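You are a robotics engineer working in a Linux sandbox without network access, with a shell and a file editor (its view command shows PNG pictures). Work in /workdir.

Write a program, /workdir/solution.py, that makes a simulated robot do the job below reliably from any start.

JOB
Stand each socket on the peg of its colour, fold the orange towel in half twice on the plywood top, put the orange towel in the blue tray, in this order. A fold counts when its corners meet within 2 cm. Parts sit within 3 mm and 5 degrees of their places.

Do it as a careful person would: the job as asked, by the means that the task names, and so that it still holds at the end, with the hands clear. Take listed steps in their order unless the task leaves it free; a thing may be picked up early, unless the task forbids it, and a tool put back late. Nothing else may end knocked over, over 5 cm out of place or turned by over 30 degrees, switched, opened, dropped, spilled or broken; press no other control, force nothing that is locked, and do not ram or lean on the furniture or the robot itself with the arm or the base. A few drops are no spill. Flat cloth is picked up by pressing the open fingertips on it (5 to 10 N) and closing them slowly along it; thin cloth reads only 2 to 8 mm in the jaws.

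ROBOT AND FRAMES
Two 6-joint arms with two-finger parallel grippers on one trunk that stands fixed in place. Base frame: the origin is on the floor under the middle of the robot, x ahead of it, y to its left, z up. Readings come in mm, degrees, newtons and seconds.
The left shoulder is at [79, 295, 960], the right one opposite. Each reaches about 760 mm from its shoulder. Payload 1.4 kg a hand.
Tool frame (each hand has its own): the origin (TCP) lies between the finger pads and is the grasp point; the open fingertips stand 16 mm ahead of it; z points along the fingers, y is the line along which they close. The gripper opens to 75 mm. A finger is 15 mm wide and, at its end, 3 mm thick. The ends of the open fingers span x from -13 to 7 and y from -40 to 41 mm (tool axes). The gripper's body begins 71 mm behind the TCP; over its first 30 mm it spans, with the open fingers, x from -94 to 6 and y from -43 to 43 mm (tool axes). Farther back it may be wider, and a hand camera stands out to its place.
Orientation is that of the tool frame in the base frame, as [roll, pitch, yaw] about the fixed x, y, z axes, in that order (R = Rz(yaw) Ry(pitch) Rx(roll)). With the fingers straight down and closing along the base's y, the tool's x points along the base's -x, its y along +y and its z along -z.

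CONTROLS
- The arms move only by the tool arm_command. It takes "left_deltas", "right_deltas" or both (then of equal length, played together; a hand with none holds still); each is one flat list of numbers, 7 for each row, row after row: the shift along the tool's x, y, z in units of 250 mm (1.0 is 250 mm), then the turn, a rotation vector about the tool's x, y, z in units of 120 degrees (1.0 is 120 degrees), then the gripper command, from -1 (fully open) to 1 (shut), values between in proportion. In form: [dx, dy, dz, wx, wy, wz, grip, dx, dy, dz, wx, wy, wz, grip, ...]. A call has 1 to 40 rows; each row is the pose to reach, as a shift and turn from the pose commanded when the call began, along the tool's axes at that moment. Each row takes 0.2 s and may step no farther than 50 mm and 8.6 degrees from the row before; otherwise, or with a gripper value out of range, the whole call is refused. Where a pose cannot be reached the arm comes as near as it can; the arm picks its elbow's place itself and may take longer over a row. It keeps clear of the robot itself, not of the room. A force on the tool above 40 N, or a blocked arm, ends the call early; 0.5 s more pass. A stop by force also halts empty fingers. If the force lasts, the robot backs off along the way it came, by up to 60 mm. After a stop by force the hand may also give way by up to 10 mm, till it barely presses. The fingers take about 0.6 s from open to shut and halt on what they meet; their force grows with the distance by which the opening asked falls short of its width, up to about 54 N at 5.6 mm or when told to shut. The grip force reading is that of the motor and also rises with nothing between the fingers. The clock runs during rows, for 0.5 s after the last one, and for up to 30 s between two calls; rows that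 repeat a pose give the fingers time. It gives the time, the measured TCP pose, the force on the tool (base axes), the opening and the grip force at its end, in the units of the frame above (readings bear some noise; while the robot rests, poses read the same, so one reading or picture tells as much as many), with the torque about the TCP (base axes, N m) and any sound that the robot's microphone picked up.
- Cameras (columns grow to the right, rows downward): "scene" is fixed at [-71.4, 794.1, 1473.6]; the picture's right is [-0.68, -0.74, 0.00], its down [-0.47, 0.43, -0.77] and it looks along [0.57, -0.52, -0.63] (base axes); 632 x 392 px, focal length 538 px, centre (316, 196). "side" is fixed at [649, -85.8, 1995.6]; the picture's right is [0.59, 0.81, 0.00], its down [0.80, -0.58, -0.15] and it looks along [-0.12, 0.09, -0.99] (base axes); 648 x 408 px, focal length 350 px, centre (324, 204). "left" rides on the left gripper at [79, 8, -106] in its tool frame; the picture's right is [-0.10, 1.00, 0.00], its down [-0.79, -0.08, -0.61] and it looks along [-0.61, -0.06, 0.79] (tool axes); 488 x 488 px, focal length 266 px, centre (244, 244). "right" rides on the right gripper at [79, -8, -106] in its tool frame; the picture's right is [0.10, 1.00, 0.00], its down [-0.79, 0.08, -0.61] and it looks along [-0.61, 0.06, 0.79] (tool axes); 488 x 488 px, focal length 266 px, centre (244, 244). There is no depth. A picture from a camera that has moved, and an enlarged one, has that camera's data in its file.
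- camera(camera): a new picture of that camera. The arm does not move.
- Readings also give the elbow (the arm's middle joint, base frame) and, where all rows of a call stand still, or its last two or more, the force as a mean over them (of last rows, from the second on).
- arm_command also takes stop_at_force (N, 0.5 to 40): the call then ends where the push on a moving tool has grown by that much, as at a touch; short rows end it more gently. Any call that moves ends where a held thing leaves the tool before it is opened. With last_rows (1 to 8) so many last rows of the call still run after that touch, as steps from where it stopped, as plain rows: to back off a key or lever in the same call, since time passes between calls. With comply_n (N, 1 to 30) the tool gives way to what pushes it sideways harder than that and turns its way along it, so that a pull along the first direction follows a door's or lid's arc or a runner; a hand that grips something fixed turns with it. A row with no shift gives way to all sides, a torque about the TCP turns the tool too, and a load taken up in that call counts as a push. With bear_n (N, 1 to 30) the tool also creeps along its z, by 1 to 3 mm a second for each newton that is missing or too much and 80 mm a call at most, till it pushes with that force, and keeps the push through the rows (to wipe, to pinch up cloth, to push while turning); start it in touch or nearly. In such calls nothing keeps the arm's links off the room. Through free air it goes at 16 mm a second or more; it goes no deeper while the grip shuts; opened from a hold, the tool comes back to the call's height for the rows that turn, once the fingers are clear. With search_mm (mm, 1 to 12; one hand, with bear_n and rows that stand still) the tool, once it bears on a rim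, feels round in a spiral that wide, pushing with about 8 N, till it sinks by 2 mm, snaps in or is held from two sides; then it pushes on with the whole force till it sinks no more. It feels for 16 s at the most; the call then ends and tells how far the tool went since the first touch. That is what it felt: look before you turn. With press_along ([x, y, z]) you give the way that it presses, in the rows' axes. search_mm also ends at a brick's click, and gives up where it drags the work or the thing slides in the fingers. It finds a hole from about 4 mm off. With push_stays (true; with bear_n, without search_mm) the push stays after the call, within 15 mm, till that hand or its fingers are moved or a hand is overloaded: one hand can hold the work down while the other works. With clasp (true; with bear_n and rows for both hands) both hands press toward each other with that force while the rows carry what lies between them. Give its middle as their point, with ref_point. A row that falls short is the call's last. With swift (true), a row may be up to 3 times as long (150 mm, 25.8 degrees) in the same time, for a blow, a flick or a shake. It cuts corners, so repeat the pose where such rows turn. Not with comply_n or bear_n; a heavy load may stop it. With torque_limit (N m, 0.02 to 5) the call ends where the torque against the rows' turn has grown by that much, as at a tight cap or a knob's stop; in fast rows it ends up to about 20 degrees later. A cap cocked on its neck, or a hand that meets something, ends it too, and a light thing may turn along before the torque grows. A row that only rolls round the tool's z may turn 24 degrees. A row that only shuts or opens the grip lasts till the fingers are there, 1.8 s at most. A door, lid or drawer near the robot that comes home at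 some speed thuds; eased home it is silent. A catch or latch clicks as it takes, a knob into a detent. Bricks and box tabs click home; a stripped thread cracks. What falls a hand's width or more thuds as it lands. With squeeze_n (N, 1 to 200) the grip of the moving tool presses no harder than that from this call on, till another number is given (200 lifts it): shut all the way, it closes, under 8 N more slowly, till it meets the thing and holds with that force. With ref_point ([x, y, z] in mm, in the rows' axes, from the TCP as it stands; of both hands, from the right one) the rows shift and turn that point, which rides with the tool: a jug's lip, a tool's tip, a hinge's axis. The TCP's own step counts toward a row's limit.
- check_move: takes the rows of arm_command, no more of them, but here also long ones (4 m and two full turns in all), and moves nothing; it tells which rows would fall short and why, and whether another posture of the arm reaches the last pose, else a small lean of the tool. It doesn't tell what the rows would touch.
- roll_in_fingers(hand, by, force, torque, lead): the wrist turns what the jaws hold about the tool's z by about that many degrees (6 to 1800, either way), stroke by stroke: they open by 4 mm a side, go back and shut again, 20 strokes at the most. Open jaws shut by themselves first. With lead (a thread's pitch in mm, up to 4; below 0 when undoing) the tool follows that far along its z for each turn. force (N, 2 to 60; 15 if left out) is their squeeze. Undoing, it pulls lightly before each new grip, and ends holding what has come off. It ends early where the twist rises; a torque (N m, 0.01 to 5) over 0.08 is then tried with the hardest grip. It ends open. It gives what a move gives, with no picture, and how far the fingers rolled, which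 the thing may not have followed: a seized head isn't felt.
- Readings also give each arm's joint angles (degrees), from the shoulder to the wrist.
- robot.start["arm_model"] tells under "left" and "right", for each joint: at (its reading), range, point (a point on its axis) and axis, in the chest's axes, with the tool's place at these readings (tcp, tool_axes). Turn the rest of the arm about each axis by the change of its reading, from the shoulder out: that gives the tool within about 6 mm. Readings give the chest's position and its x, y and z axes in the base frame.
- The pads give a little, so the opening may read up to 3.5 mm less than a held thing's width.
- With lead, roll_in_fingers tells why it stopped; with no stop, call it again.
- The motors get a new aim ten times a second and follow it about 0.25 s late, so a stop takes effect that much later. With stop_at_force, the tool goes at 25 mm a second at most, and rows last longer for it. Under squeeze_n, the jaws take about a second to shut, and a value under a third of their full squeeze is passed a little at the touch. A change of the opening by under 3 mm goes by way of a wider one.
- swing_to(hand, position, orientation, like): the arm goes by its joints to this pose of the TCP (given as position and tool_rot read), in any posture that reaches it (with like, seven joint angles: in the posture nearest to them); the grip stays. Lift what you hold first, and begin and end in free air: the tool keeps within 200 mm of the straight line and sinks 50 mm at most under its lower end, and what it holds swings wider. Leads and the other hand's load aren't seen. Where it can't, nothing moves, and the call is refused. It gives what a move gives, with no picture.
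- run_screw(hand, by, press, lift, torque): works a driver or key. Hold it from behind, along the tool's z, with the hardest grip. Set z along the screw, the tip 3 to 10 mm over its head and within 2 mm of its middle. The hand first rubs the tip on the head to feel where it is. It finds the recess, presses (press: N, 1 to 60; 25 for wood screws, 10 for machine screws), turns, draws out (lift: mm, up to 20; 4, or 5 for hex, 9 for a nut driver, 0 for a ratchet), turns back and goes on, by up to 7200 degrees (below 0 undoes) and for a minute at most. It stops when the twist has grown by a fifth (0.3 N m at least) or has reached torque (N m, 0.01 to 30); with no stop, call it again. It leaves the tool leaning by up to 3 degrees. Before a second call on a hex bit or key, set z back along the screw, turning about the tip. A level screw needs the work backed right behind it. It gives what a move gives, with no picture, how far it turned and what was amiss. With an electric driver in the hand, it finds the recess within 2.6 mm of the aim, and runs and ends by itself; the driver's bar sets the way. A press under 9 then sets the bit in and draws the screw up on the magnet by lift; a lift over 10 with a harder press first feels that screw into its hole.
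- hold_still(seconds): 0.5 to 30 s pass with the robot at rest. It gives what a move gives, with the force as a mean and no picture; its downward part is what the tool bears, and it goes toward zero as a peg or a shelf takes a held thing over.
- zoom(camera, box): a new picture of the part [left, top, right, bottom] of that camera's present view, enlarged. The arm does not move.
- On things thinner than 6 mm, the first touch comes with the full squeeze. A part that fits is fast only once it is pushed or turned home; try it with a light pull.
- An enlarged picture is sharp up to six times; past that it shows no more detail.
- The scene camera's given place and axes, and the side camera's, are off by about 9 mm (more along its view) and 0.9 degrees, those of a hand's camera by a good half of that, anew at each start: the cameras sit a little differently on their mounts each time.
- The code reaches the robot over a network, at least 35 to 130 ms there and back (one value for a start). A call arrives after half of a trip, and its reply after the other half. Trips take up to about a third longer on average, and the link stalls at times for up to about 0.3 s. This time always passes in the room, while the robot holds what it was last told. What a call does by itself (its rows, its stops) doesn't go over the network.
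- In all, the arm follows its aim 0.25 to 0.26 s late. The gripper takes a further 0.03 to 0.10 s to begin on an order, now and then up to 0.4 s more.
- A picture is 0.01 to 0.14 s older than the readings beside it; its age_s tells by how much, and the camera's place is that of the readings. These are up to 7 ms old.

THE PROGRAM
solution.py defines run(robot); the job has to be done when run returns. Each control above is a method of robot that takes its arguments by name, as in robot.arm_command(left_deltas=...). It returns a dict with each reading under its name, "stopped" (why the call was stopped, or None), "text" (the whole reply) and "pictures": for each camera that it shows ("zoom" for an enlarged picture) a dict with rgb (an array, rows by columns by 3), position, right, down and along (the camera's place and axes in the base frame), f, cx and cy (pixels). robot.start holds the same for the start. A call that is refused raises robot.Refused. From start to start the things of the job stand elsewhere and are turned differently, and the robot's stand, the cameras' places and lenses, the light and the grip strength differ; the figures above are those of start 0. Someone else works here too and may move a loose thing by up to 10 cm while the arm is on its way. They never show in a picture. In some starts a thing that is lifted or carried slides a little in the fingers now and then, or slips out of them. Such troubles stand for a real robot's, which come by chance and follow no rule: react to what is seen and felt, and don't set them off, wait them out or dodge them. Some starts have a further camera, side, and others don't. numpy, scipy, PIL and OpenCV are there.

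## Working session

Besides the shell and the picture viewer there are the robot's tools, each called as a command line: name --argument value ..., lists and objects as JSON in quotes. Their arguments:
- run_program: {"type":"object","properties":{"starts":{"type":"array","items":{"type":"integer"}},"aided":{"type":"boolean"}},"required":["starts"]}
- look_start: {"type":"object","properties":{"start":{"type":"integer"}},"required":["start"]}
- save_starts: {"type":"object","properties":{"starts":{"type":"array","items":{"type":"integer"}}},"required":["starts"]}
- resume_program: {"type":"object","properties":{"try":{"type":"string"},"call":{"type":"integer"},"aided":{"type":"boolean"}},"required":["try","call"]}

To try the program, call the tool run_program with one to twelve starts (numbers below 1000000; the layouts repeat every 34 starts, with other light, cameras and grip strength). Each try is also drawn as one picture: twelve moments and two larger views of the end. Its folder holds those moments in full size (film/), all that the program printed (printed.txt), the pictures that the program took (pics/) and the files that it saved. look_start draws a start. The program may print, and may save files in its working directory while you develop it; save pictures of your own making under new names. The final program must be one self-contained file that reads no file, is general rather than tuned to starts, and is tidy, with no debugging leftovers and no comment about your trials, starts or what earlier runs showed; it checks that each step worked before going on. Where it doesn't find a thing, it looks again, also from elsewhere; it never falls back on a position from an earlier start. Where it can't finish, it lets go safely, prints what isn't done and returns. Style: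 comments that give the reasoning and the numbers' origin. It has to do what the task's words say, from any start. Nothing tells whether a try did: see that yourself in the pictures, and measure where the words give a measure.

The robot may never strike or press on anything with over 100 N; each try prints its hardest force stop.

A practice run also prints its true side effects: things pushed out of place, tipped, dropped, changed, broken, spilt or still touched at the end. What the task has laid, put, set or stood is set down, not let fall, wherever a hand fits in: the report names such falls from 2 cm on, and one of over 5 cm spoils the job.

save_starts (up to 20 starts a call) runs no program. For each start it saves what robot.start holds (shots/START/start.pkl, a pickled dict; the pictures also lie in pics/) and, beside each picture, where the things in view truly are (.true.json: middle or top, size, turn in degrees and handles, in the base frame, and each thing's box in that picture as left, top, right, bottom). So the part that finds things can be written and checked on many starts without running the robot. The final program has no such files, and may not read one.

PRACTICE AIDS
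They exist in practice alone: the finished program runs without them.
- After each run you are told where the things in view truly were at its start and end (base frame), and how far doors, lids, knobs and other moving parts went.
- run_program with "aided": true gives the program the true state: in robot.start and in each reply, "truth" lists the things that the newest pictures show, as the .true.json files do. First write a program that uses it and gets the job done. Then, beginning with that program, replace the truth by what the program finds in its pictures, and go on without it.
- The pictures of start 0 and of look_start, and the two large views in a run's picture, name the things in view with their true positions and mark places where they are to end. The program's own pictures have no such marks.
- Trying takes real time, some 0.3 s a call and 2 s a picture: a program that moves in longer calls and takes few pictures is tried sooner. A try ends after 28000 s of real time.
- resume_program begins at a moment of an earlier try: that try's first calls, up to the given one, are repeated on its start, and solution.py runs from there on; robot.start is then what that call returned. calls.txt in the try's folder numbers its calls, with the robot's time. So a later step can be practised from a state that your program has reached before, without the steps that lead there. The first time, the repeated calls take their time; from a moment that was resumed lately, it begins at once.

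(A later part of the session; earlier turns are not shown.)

run_program --starts '[245,246,247,248,249,250,251,252,253,254,255,256]'

```text
start 245: the program ran to its end; ended at 422 s after 266 calls; force stops 0; side effects: none; picture: runs/029_start245/film.png
truly, at the start (base frame, mm): orange banded socket middle [367.0, 231.0, 754.0], turned -172.0 degrees; purple banded socket middle [397.0, 293.0, 754.0], turned -173.0 degrees; yellow banded socket middle [439.0, 382.0, 754.0], turned 86.0 degrees; green banded socket middle [494.0, 340.0, 754.0], turned -60.0 degrees; blue banded socket middle [416.0, 119.0, 754.0], turned -133.0 degrees; red banded socket middle [466.0, 200.0, 754.0], turned -31.0 degrees; white banded socket middle [499.0, 432.0, 754.0], turned 178.0 degrees; orange towel middle [530.0, -135.0, 736.0], its own corners [[350.0, 29.0, 736.0], [395.0, -338.0, 736.0], [710.0, -300.0, 736.0], [664.0, 68.0, 736.0]], 99% lying open; plywood top top [580.0, -120.0, 735.0], turned -90.0 degrees; blue tray top [545.0, -523.0, 739.0], turned -106.0 degrees
truly, at the end (base frame, mm): orange banded socket middle [554.0, 329.0, 766.0], turned -156.0 degrees; purple banded socket middle [553.0, 295.0, 766.0], turned -173.0 degrees; yellow banded socket middle [554.0, 259.0, 766.0], turned 68.0 degrees; green banded socket middle [554.0, 223.0, 766.0], turned -74.0 degrees; blue banded socket middle [554.0, 185.0, 766.0], turned -118.0 degrees; red banded socket middle [554.0, 145.0, 766.0], turned -33.0 degrees; white banded socket middle [554.0, 102.0, 766.0], turned 138.0 degrees; orange towel middle [535.0, -533.0, 745.0], its own corners [[637.0, -479.0, 742.0], [639.0, -481.0, 742.0], [639.0, -484.0, 746.0], [638.0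, -479.0, 740.0]], 26% lying open; plywood top top [580.0, -120.0, 735.0], turned -90.0 degrees; blue tray top [545.0, -523.0, 739.0], turned -106.0 degrees; blue tray middle [545.0, -523.0, 750.0], turned -106.0 degrees; socket set leaflet middle [691.0, 292.0, 868.0], turned -91.0 degrees
The job is done.

start 246: the program ran to its end; ended at 409 s after 257 calls; force stops 0; side effects: none; picture: runs/029_start246/film.png
truly, at the start (base frame, mm): orange banded socket middle [468.0, 206.0, 754.0], turned 117.0 degrees; purple banded socket middle [366.0, 360.0, 754.0], turned 102.0 degrees; yellow banded socket middle [374.0, 275.0, 754.0], turned -30.0 degrees; green banded socket middle [470.0, 267.0, 754.0], turned -86.0 degrees; blue banded socket middle [414.0, 361.0, 754.0], turned -172.0 degrees; red banded socket middle [475.0, 484.0, 754.0], turned -53.0 degrees; white banded socket middle [414.0, 189.0, 754.0], turned -178.0 degrees; orange towel middle [530.0, -35.0, 736.0], its own corners [[350.0, 129.0, 736.0], [395.0, -238.0, 736.0], [710.0, -200.0, 736.0], [664.0, 167.0, 736.0]], 99% lying open; plywood top top [580.0, -20.0, 735.0], turned -90.0 degrees; blue tray top [635.0, -409.0, 739.0], turned -102.0 degrees
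truly, at the end (base frame, mm): orange banded socket middle [555.0, 429.0, 766.0], turned 151.0 degrees; purple banded socket middle [555.0, 394.0, 766.0], turned 102.0 degrees; yellow banded socket middle [553.0, 359.0, 766.0], turned -19.0 degrees; green banded socket middle [555.0, 322.0, 766.0], turned -79.0 degrees; blue banded socket middle [554.0, 285.0, 766.0], turned 176.0 degrees; red banded socket middle [554.0, 245.0, 766.0], turned -80.0 degrees; white banded socket middle [554.0, 202.0, 766.0], turned -172.0 degrees; orange towel middle [621.0, -416.0, 743.0], its own corners [[719.0, -354.0, 741.0], [724.0, -355.0, 743.0], [723.0, -356.0, 745.0], [722.0, -362.0, 740.0]], 26% lying open; plywood top top [580.0, -20.0, 735.0], turned -90.0 degrees; blue tray top [635.0, -410.0, 739.0], turned -102.0 degrees; blue tray middle [635.0, -410.0, 750.0], turned -102.0 degrees
The job is done.

start 247: the program ran to its end; ended at 426 s after 286 calls; force stops 0; side effects: none; picture: runs/029_start247/film.png
truly, at the start (base frame, mm): orange banded socket middle [365.0, 467.0, 754.0], turned 93.0 degrees; purple banded socket middle [314.0, 493.0, 754.0], turned -8.0 degrees; yellow banded socket middle [301.0, 263.0, 754.0], turned 93.0 degrees; green banded socket middle [419.0, 459.0, 754.0], turned 21.0 degrees; blue banded socket middle [416.0, 274.0, 754.0], turned 31.0 degrees; red banded socket middle [313.0, 361.0, 754.0], turned 26.0 degrees; white banded socket middle [350.0, 581.0, 754.0], turned -56.0 degrees; orange towel middle [480.0, 65.0, 736.0], its own corners [[300.0, 229.0, 736.0], [345.0, -138.0, 736.0], [660.0, -100.0, 736.0], [614.0, 268.0, 736.0]], 99% lying open; plywood top top [530.0, 80.0, 735.0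], turned -90.0 degrees; blue tray top [501.0, -339.0, 739.0], turned -64.0 degrees
truly, at the end (base frame, mm): orange banded socket middle [504.0, 530.0, 766.0], turned 88.0 degrees; purple banded socket middle [504.0, 496.0, 766.0], turned -19.0 degrees; yellow banded socket middle [504.0, 460.0, 766.0], turned 121.0 degrees; green banded socket middle [505.0, 422.0, 766.0], turned 14.0 degrees; blue banded socket middle [504.0, 384.0, 766.0], turned 47.0 degrees; red banded socket middle [504.0, 345.0, 766.0], turned 22.0 degrees; white banded socket middle [504.0, 302.0, 766.0], turned -100.0 degrees; orange towel middle [495.0, -354.0, 743.0], its own corners [[517.0, -240.0, 741.0], [522.0, -237.0, 742.0], [521.0, -239.0, 744.0], [522.0, -243.0, 740.0]], 26% lying open; plywood top top [530.0, 80.0, 735.0], turned -90.0 degrees; blue tray top [501.0, -339.0, 739.0], turned -64.0 degrees; blue tray middle [501.0, -339.0, 750.0], turned -64.0 degrees
The job is done.

start 248: the program ran to its end; ended at 460 s after 299 calls; force stops 0; side effects: none; picture: runs/029_start248/film.png
truly, at the start (base frame, mm): orange banded socket middle [400.0, 396.0, 754.0], turned 91.0 degrees; purple banded socket middle [472.0, 356.0, 754.0], turned 7.0 degrees; yellow banded socket middle [467.0, 302.0, 754.0], turned 168.0 degrees; green banded socket middle [496.0, 251.0, 754.0], turned -159.0 degrees; blue banded socket middle [421.0, 354.0, 754.0], turned 10.0 degrees; red banded socket middle [355.0, 494.0, 754.0], turned 67.0 degrees; white banded socket middle [556.0, 492.0, 754.0], turned -85.0 degrees; orange towel middle [530.0, -35.0, 736.0], its own corners [[350.0, 129.0, 736.0], [395.0, -238.0, 736.0], [710.0, -200.0, 736.0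], [664.0, 167.0, 736.0]], 99% lying open; plywood top top [580.0, -20.0, 735.0], turned -90.0 degrees; blue tray top [536.0, -414.0, 739.0], turned -92.0 degrees
truly, at the end (base frame, mm): orange banded socket middle [554.0, 429.0, 766.0], turned 89.0 degrees; purple banded socket middle [555.0, 395.0, 766.0], turned 11.0 degrees; yellow banded socket middle [554.0, 358.0, 766.0], turned 174.0 degrees; green banded socket middle [554.0, 322.0, 766.0], turned -149.0 degrees; blue banded socket middle [554.0, 283.0, 766.0], turned -59.0 degrees; red banded socket middle [554.0, 243.0, 766.0], turned 28.0 degrees; white banded socket middle [554.0, 203.0, 766.0], turned -148.0 degrees; orange towel middle [535.0, -413.0, 743.0], its own corners [[616.0, -328.0, 741.0], [616.0, -327.0, 743.0], [614.0, -328.0, 746.0], [617.0, -332.0, 740.0]], 26% lying open; plywood top top [580.0, -20.0, 735.0], turned -90.0 degrees; blue tray top [536.0, -414.0, 739.0], turned -92.0 degrees; blue tray middle [536.0, -414.0, 750.0], turned -92.0 degrees
Setback: the blue socket has slipped from the fingers.
Setback: the white socket has slipped from the fingers.
Setback: the blue socket lies on its side.
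The job is done.

start 249: the program ran to its end; ended at 415 s after 270 calls; force stops 0; side effects: none; picture: runs/029_start249/film.png
truly, at the start (base frame, mm): orange banded socket middle [264.0, 437.0, 754.0], turned -132.0 degrees; purple banded socket middle [367.0, 566.0, 754.0], turned 80.0 degrees; yellow banded socket middle [350.0, 451.0, 754.0], turned -91.0 degrees; green banded socket middle [311.0, 475.0, 754.0], turned 173.0 degrees; blue banded socket middle [291.0, 226.0, 754.0], turned 66.0 degrees; red banded socket middle [343.0, 384.0, 754.0], turned 127.0 degrees; white banded socket middle [350.0, 245.0, 754.0], turned 53.0 degrees; orange towel middle [430.0, 15.0, 736.0], its own corners [[250.0, 179.0, 736.0], [295.0, -188.0, 736.0], [610.0, -150.0, 736.0], [564.0, 217.0, 736.0]], 99% lying open; plywood top top [480.0, 30.0, 735.0], turned -90.0 degrees; blue tray top [409.0, -361.0, 739.0], turned -92.0 degrees; socket set leaflet middle [624.0, 443.0, 868.0], turned -91.0 degrees
truly, at the end (base frame, mm): orange banded socket middle [454.0, 479.0, 766.0], turned -162.0 degrees; purple banded socket middle [454.0, 445.0, 766.0], turned 48.0 degrees; yellow banded socket middle [454.0, 409.0, 766.0], turned -103.0 degrees; green banded socket middle [454.0, 372.0, 766.0], turned 151.0 degrees; blue banded socket middle [454.0, 335.0, 766.0], turned 91.0 degrees; red banded socket middle [454.0, 295.0, 766.0], turned 110.0 degrees; white banded socket middle [454.0, 252.0, 766.0], turned 57.0 degrees; orange towel middle [399.0, -370.0, 743.0], its own corners [[478.0, -285.0, 741.0], [480.0, -283.0, 743.0], [480.0, -286.0, 746.0], [479.0, -288.0, 740.0]], 26% lying open; plywood top top [480.0, 30.0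, 735.0], turned -90.0 degrees; blue tray top [409.0, -361.0, 739.0], turned -92.0 degrees; blue tray middle [409.0, -361.0, 750.0], turned -92.0 degrees; socket set leaflet middle [624.0, 443.0, 868.0], turned -91.0 degrees
The job is done.

start 250: the program ran to its end; ended at 396 s after 242 calls; force stops 0; side effects: none; picture: runs/029_start250/film.png
truly, at the start (base frame, mm): orange banded socket middle [371.0, 387.0, 754.0], turned 134.0 degrees; purple banded socket middle [487.0, 313.0, 754.0], turned 173.0 degrees; yellow banded socket middle [390.0, 483.0, 754.0], turned 108.0 degrees; green banded socket middle [440.0, 357.0, 754.0], turned -110.0 degrees; blue banded socket middle [425.0, 417.0, 754.0], turned 152.0 degrees; red banded socket middle [396.0, 276.0, 754.0], turned -91.0 degrees; white banded socket middle [395.0, 178.0, 754.0], turned 176.0 degrees; orange towel middle [530.0, -35.0, 736.0], its own corners [[350.0, 129.0, 736.0], [395.0, -238.0, 736.0], [710.0, -200.0, 736.0], [664.0, 167.0, 736.0]], 99% lying open; plywood top top [580.0, -20.0, 735.0], turned -90.0 degrees; blue tray top [628.0, -422.0, 739.0], turned -109.0 degrees
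truly, at the end (base frame, mm): orange banded socket middle [554.0, 430.0, 766.0], turned 133.0 degrees; purple banded socket middle [554.0, 394.0, 766.0], turned -178.0 degrees; yellow banded socket middle [554.0, 358.0, 766.0], turned 86.0 degrees; green banded socket middle [555.0, 322.0, 766.0], turned -112.0 degrees; blue banded socket middle [554.0, 284.0, 766.0], turned 133.0 degrees; red banded socket middle [554.0, 245.0, 766.0], turned -88.0 degrees; white banded socket middle [554.0, 202.0, 766.0], turned -174.0 degrees; orange towel middle [626.0, -432.0, 743.0], its own corners [[736.0, -395.0, 741.0], [738.0, -391.0, 742.0], [736.0, -393.0, 744.0], [736.0, -399.0, 740.0]], 26% lying open; plywood top top [580.0, -20.0, 735.0], turned -90.0 degrees; blue tray top [628.0, -422.0, 739.0], turned -109.0 degrees; blue tray middle [628.0, -422.0, 750.0], turned -109.0 degrees
The job is done.

start 251: the program ran to its end; ended at 391 s after 264 calls; force stops 0; side effects: none; picture: runs/029_start251/film.png
truly, at the start (base frame, mm): orange banded socket middle [316.0, 132.0, 754.0], turned -158.0 degrees; purple banded socket middle [464.0, 455.0, 754.0], turned -102.0 degrees; yellow banded socket middle [396.0, 67.0, 754.0], turned 172.0 degrees; green banded socket middle [347.0, 277.0, 754.0], turned -147.0 degrees; blue banded socket middle [299.0, 283.0, 754.0], turned 110.0 degrees; red banded socket middle [345.0, 206.0, 754.0], turned -124.0 degrees; white banded socket middle [416.0, 125.0, 754.0], turned 115.0 degrees; orange towel middle [480.0, -135.0, 736.0], its own corners [[300.0, 29.0, 736.0], [344.0, -338.0, 736.0], [660.0, -300.0, 736.0], [614.0, 67.0, 736.0]], 99% lying open; plywood top top [530.0, -120.0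, 735.0], turned -90.0 degrees; blue tray top [463.0, -527.0, 739.0], turned -103.0 degrees; socket set leaflet middle [677.0, 285.0, 868.0], turned -90.0 degrees
truly, at the end (base frame, mm): orange banded socket middle [503.0, 329.0, 766.0], turned -115.0 degrees; purple banded socket middle [504.0, 295.0, 766.0], turned -125.0 degrees; yellow banded socket middle [503.0, 260.0, 766.0], turned -115.0 degrees; green banded socket middle [504.0, 223.0, 766.0], turned -153.0 degrees; blue banded socket middle [504.0, 184.0, 766.0], turned 83.0 degrees; red banded socket middle [504.0, 145.0, 766.0], turned -125.0 degrees; white banded socket middle [503.0, 102.0, 766.0], turned 118.0 degrees; orange towel middle [462.0, -529.0, 743.0], its own corners [[551.0, -455.0, 741.0], [552.0, -452.0, 743.0], [552.0, -455.0, 746.0], [552.0, -459.0, 740.0]], 26% lying open; plywood top top [530.0, -120.0, 735.0], turned -90.0 degrees; blue tray top [463.0, -527.0, 739.0], turned -103.0 degrees; blue tray middle [463.0, -527.0, 750.0], turned -103.0 degrees; socket set leaflet middle [677.0, 285.0, 868.0], turned -90.0 degrees
Setback: the yellow socket has slipped from the fingers.
The job is done.

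start 252: the program ran to its end; ended at 388 s after 247 calls; force stops 0; side effects: none; picture: runs/029_start252/film.png
truly, at the start (base frame, mm): orange banded socket middle [444.0, 333.0, 754.0], turned -75.0 degrees; purple banded socket middle [408.0, 106.0, 754.0], turned 89.0 degrees; yellow banded socket middle [469.0, 260.0, 754.0], turned 16.0 degrees; green banded socket middle [478.0, 411.0, 754.0], turned 109.0 degrees; blue banded socket middle [453.0, 165.0, 754.0], turned -161.0 degrees; red banded socket middle [384.0, 347.0, 754.0], turned 74.0 degrees; white banded socket middle [366.0, 176.0, 754.0], turned 76.0 degrees; orange towel middle [530.0, -85.0, 736.0], its own corners [[350.0, 79.0, 736.0], [395.0, -288.0, 736.0], [710.0, -250.0, 736.0], [664.0, 117.0, 736.0]], 99% lying open; plywood top top [580.0, -70.0, 735.0], turned -90.0 degrees; blue tray top [531.0, -452.0, 739.0], turned -84.0 degrees; socket set leaflet middle [734.0, 335.0, 868.0], turned -90.0 degrees
truly, at the end (base frame, mm): orange banded socket middle [555.0, 379.0, 766.0], turned -70.0 degrees; purple banded socket middle [554.0, 344.0, 766.0], turned 123.0 degrees; yellow banded socket middle [554.0, 309.0, 766.0], turned 23.0 degrees; green banded socket middle [554.0, 272.0, 766.0], turned 92.0 degrees; blue banded socket middle [555.0, 234.0, 766.0], turned -150.0 degrees; red banded socket middle [555.0, 195.0, 766.0], turned 61.0 degrees; white banded socket middle [553.0, 152.0, 766.0], turned 82.0 degrees; orange towel middle [526.0, -452.0, 743.0], its own corners [[594.0, -358.0, 741.0], [596.0, -356.0, 742.0], [596.0, -358.0, 746.0], [597.0, -362.0, 740.0]], 26% lying open; plywood top top [580.0, -70.0, 735.0], turned -90.0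 degrees; blue tray top [531.0, -452.0, 739.0], turned -84.0 degrees; blue tray middle [531.0, -452.0, 750.0], turned -84.0 degrees
The job is done.

start 253: the program ran to its end; ended at 496 s after 322 calls; force stops 1, the hardest at 40 N; side effects: none; picture: runs/029_start253/film.png
truly, at the start (base frame, mm): orange banded socket middle [375.0, 99.0, 754.0], turned 15.0 degrees; purple banded socket middle [406.0, 336.0, 754.0], turned 24.0 degrees; yellow banded socket middle [376.0, 149.0, 754.0], turned -79.0 degrees; green banded socket middle [432.0, 279.0, 754.0], turned 164.0 degrees; blue banded socket middle [473.0, 156.0, 754.0], turned -162.0 degrees; red banded socket middle [391.0, 218.0, 754.0], turned 33.0 degrees; white banded socket middle [440.0, 475.0, 754.0], turned -9.0 degrees; orange towel middle [530.0, -85.0, 736.0], its own corners [[350.0, 79.0, 736.0], [395.0, -288.0, 736.0], [710.0, -250.0, 736.0], [664.0, 117.0, 736.0]], 99% lying open; plywood top top [580.0, -70.0, 735.0], turned -90.0 degrees; blue tray top [484.0, -467.0, 739.0], turned -91.0 degrees; socket set leaflet middle [734.0, 335.0, 868.0], turned -90.0 degrees; blue tray middle [484.0, -467.0, 750.0], turned -91.0 degrees
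truly, at the end (base frame, mm): orange banded socket middle [554.0, 378.0, 766.0], turned 57.0 degrees; purple banded socket middle [553.0, 344.0, 766.0], turned 23.0 degrees; yellow banded socket middle [553.0, 308.0, 766.0], turned -44.0 degrees; green banded socket middle [554.0, 272.0, 766.0], turned 165.0 degrees; blue banded socket middle [554.0, 234.0, 766.0], turned -147.0 degrees; red banded socket middle [554.0, 195.0, 766.0], turned 37.0 degrees; white banded socket middle [554.0, 153.0, 766.0], turned -50.0 degrees; orange towel middle [480.0, -471.0, 743.0], its own corners [[551.0, -377.0, 742.0], [549.0, -375.0, 742.0], [548.0, -377.0, 745.0], [551.0, -379.0, 740.0]], 26% lying open; plywood top top [580.0, -70.0, 735.0], turned -90.0 degrees; blue tray top [484.0, -467.0, 739.0], turned -91.0 degrees; blue tray middle [484.0, -467.0, 750.0], turned -91.0 degrees
The job is done.

start 254: the program ran to its end; ended at 401 s after 264 calls; force stops 0; side effects: none; picture: runs/029_start254/film.png
truly, at the start (base frame, mm): orange banded socket middle [403.0, 542.0, 754.0], turned 162.0 degrees; purple banded socket middle [349.0, 279.0, 754.0], turned -16.0 degrees; yellow banded socket middle [431.0, 261.0, 754.0], turned -140.0 degrees; green banded socket middle [397.0, 182.0, 754.0], turned -163.0 degrees; blue banded socket middle [371.0, 365.0, 754.0], turned -144.0 degrees; red banded socket middle [426.0, 435.0, 754.0], turned -36.0 degrees; white banded socket middle [471.0, 511.0, 754.0], turned -59.0 degrees; orange towel middle [480.0, -35.0, 736.0], its own corners [[300.0, 129.0, 736.0], [345.0, -238.0, 736.0], [660.0, -200.0, 736.0], [614.0, 167.0, 736.0]], 99% lying open; plywood top top [530.0, -20.0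, 735.0], turned -90.0 degrees; blue tray top [516.0, -402.0, 739.0], turned -79.0 degrees
truly, at the end (base frame, mm): orange banded socket middle [504.0, 429.0, 766.0], turned 144.0 degrees; purple banded socket middle [505.0, 395.0, 766.0], turned 0.0 degrees; yellow banded socket middle [504.0, 359.0, 766.0], turned -126.0 degrees; green banded socket middle [505.0, 322.0, 766.0], turned -141.0 degrees; blue banded socket middle [504.0, 285.0, 766.0], turned -163.0 degrees; red banded socket middle [505.0, 245.0, 766.0], turned -58.0 degrees; white banded socket middle [504.0, 202.0, 766.0], turned -121.0 degrees; orange towel middle [505.0, -399.0, 743.0], its own corners [[566.0, -301.0, 741.0], [567.0, -298.0, 742.0], [566.0, -299.0, 745.0], [570.0, -303.0, 740.0]], 26% lying open; plywood top top [530.0, -20.0, 735.0], turned -90.0 degrees; blue tray top [516.0, -402.0, 739.0], turned -79.0 degrees; blue tray middle [516.0, -402.0, 750.0], turned -79.0 degrees; socket set leaflet middle [653.0, 383.0, 868.0], turned -91.0 degrees
Setback: the blue socket has slipped from the fingers.
Setback: the white socket has slipped from the fingers.
The job is done.

start 255: the program ran to its end; ended at 426 s after 255 calls; force stops 0; side effects: none; picture: runs/029_start255/film.png
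truly, at the start (base frame, mm): orange banded socket middle [473.0, 525.0, 754.0], turned -108.0 degrees; purple banded socket middle [368.0, 272.0, 754.0], turned 28.0 degrees; yellow banded socket middle [446.0, 249.0, 754.0], turned 142.0 degrees; green banded socket middle [361.0, 319.0, 754.0], turned 26.0 degrees; blue banded socket middle [385.0, 456.0, 754.0], turned 117.0 degrees; red banded socket middle [515.0, 585.0, 754.0], turned 56.0 degrees; white banded socket middle [426.0, 384.0, 754.0], turned 0.0 degrees; orange towel middle [530.0, 15.0, 736.0], its own corners [[350.0, 179.0, 736.0], [395.0, -188.0, 736.0], [710.0, -150.0, 736.0], [664.0, 217.0, 736.0]], 99% lying open; plywood top top [580.0, 30.0, 735.0], turned -90.0 degrees; blue tray top [595.0, -376.0, 739.0], turned -99.0 degrees
truly, at the end (base frame, mm): orange banded socket middle [554.0, 479.0, 766.0], turned -129.0 degrees; purple banded socket middle [555.0, 445.0, 766.0], turned 50.0 degrees; yellow banded socket middle [554.0, 410.0, 766.0], turned 162.0 degrees; green banded socket middle [554.0, 372.0, 766.0], turned 32.0 degrees; blue banded socket middle [555.0, 334.0, 766.0], turned 96.0 degrees; red banded socket middle [554.0, 294.0, 766.0], turned 23.0 degrees; white banded socket middle [554.0, 252.0, 766.0], turned -18.0 degrees; orange towel middle [590.0, -378.0, 743.0], its own corners [[689.0, -313.0, 742.0], [687.0, -311.0, 743.0], [685.0, -312.0, 745.0], [691.0, -319.0, 740.0]], 26% lying open; plywood top top [580.0, 30.0, 735.0], turned -90.0 degrees; blue tray top [595.0, -376.0, 739.0], turned -99.0 degrees; blue tray middle [595.0, -376.0, 750.0], turned -99.0 degrees
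The job is done.

start 256: the program ran to its end; ended at 407 s after 248 calls; force stops 0; side effects: none; picture: runs/029_start256/film.png
truly, at the start (base frame, mm): orange banded socket middle [429.0, 282.0, 754.0], turned 116.0 degrees; purple banded socket middle [360.0, 333.0, 754.0], turned 176.0 degrees; yellow banded socket middle [304.0, 321.0, 754.0], turned -100.0 degrees; green banded socket middle [302.0, 479.0, 754.0], turned -143.0 degrees; blue banded socket middle [356.0, 289.0, 754.0], turned -77.0 degrees; red banded socket middle [378.0, 431.0, 754.0], turned -2.0 degrees; white banded socket middle [375.0, 487.0, 754.0], turned -21.0 degrees; orange towel middle [480.0, 15.0, 736.0], its own corners [[300.0, 179.0, 736.0], [345.0, -188.0, 736.0], [660.0, -150.0, 736.0], [614.0, 217.0, 736.0]], 99% lying open; plywood top top [530.0, 30.0, 735.0], turned -90.0 degrees; blue tray top [587.0, -355.0, 739.0], turned -70.0 degrees
truly, at the end (base frame, mm): orange banded socket middle [503.0, 479.0, 766.0], turned 141.0 degrees; purple banded socket middle [504.0, 446.0, 766.0], turned 167.0 degrees; yellow banded socket middle [504.0, 409.0, 766.0], turned -121.0 degrees; green banded socket middle [505.0, 372.0, 766.0], turned -171.0 degrees; blue banded socket middle [504.0, 334.0, 766.0], turned -71.0 degrees; red banded socket middle [504.0, 295.0, 766.0], turned -23.0 degrees; white banded socket middle [504.0, 252.0, 766.0], turned -59.0 degrees; orange towel middle [582.0, -356.0, 743.0], its own corners [[634.0, -254.0, 741.0], [638.0, -251.0, 742.0], [638.0, -253.0, 745.0], [637.0, -255.0, 740.0]], 26% lying open; plywood top top [530.0, 30.0, 735.0], turned -90.0 degrees; blue tray top [587.0, -355.0, 739.0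], turned -70.0 degrees; blue tray middle [587.0, -355.0, 750.0], turned -70.0 degrees; socket set leaflet middle [684.0, 435.0, 868.0], turned -90.0 degrees
The job is done.
```

```bash
cd /workdir; ls; cmp solution.py solution_clean_b.py && echo same; wc solution.py; ls runs | tail -15; ls runs/029_start253; cat runs/029_start253/printed.txt; head -100 runs/029_start253/calls.txt
```

```text
__pycache__
dev
pics
runs
shots
solution.py
solution_clean_a.py
solution_clean_b.py
src
src_014
src_015
src_017
src_021
src_024
start0
view
same
 1777 11626 89649 solution.py
028_start242
028_start243
028_start244
029_start245
029_start246
029_start247
029_start248
029_start249
029_start250
029_start251
029_start252
029_start253
029_start254
029_start255
029_start256
calls.txt
film
film.png
pics
printed.txt
solution.py
The job is done.
1 3.0 s arm_command
2 3.1 s camera
3 3.3 s camera
4 4.5 s arm_command
5 9.5 s arm_command
6 9.6 s zoom
7 11.3 s arm_command
8 11.4 s zoom
9 11.5 s camera
10 11.7 s camera
11 15.9 s arm_command
12 16.0 s camera
13 18.9 s arm_command
14 19.0 s camera
15 20.5 s arm_command
16 20.6 s camera
17 23.0 s arm_command
18 23.1 s camera
19 25.8 s arm_command
20 25.9 s camera
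21 28.2 s arm_command
22 28.3 s camera
23 31.0 s arm_command
24 31.1 s camera
25 35.0 s arm_command
26 35.1 s camera
27 38.0 s arm_command
28 38.1 s camera
29 38.5 s camera
30 38.7 s camera
31 39.9 s arm_command
32 44.6 s arm_command
33 44.7 s zoom
34 46.3 s arm_command
35 46.4 s zoom
36 46.5 s camera
37 46.7 s camera
38 51.0 s arm_command
39 51.0 s camera
40 54.0 s arm_command
41 54.1 s camera
42 55.6 s arm_command
43 55.7 s camera
44 58.2 s arm_command
45 58.3 s camera
46 61.0 s arm_command
47 61.1 s camera
48 63.4 s arm_command
49 63.5 s camera
50 66.1 s arm_command
51 66.2 s camera
52 70.1 s arm_command
53 70.3 s camera
54 73.2 s arm_command
55 73.3 s camera
56 73.8 s camera
57 73.9 s camera
58 75.1 s arm_command
59 79.8 s arm_command
60 79.9 s zoom
61 81.6 s arm_command
62 81.7 s zoom
63 83.0 s hold_still
64 83.1 s zoom
65 83.2 s camera
66 83.4 s camera
67 87.6 s arm_command
68 87.7 s camera
69 90.6 s arm_command
70 90.7 s camera
71 92.2 s arm_command
72 92.2 s camera
73 94.7 s arm_command
74 94.8 s camera
75 97.5 s arm_command
76 97.6 s camera
77 98.9 s hold_still
78 99.0 s camera
79 101.3 s arm_command
80 101.4 s camera
81 104.1 s arm_command
82 104.2 s camera
83 108.1 s arm_command
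84 108.2 s camera
85 111.1 s arm_command
86 111.2 s camera
87 114.2 s arm_command
88 114.3 s camera
89 117.6 s arm_command
90 117.7 s camera
91 118.3 s check_move
92 121.9 s arm_command
93 122.2 s zoom
94 123.5 s hold_still
95 123.6 s zoom
96 125.1 s arm_command
97 126.5 s arm_command
98 127.8 s arm_command
99 133.4 s arm_command
100 134.8 s arm_command
```

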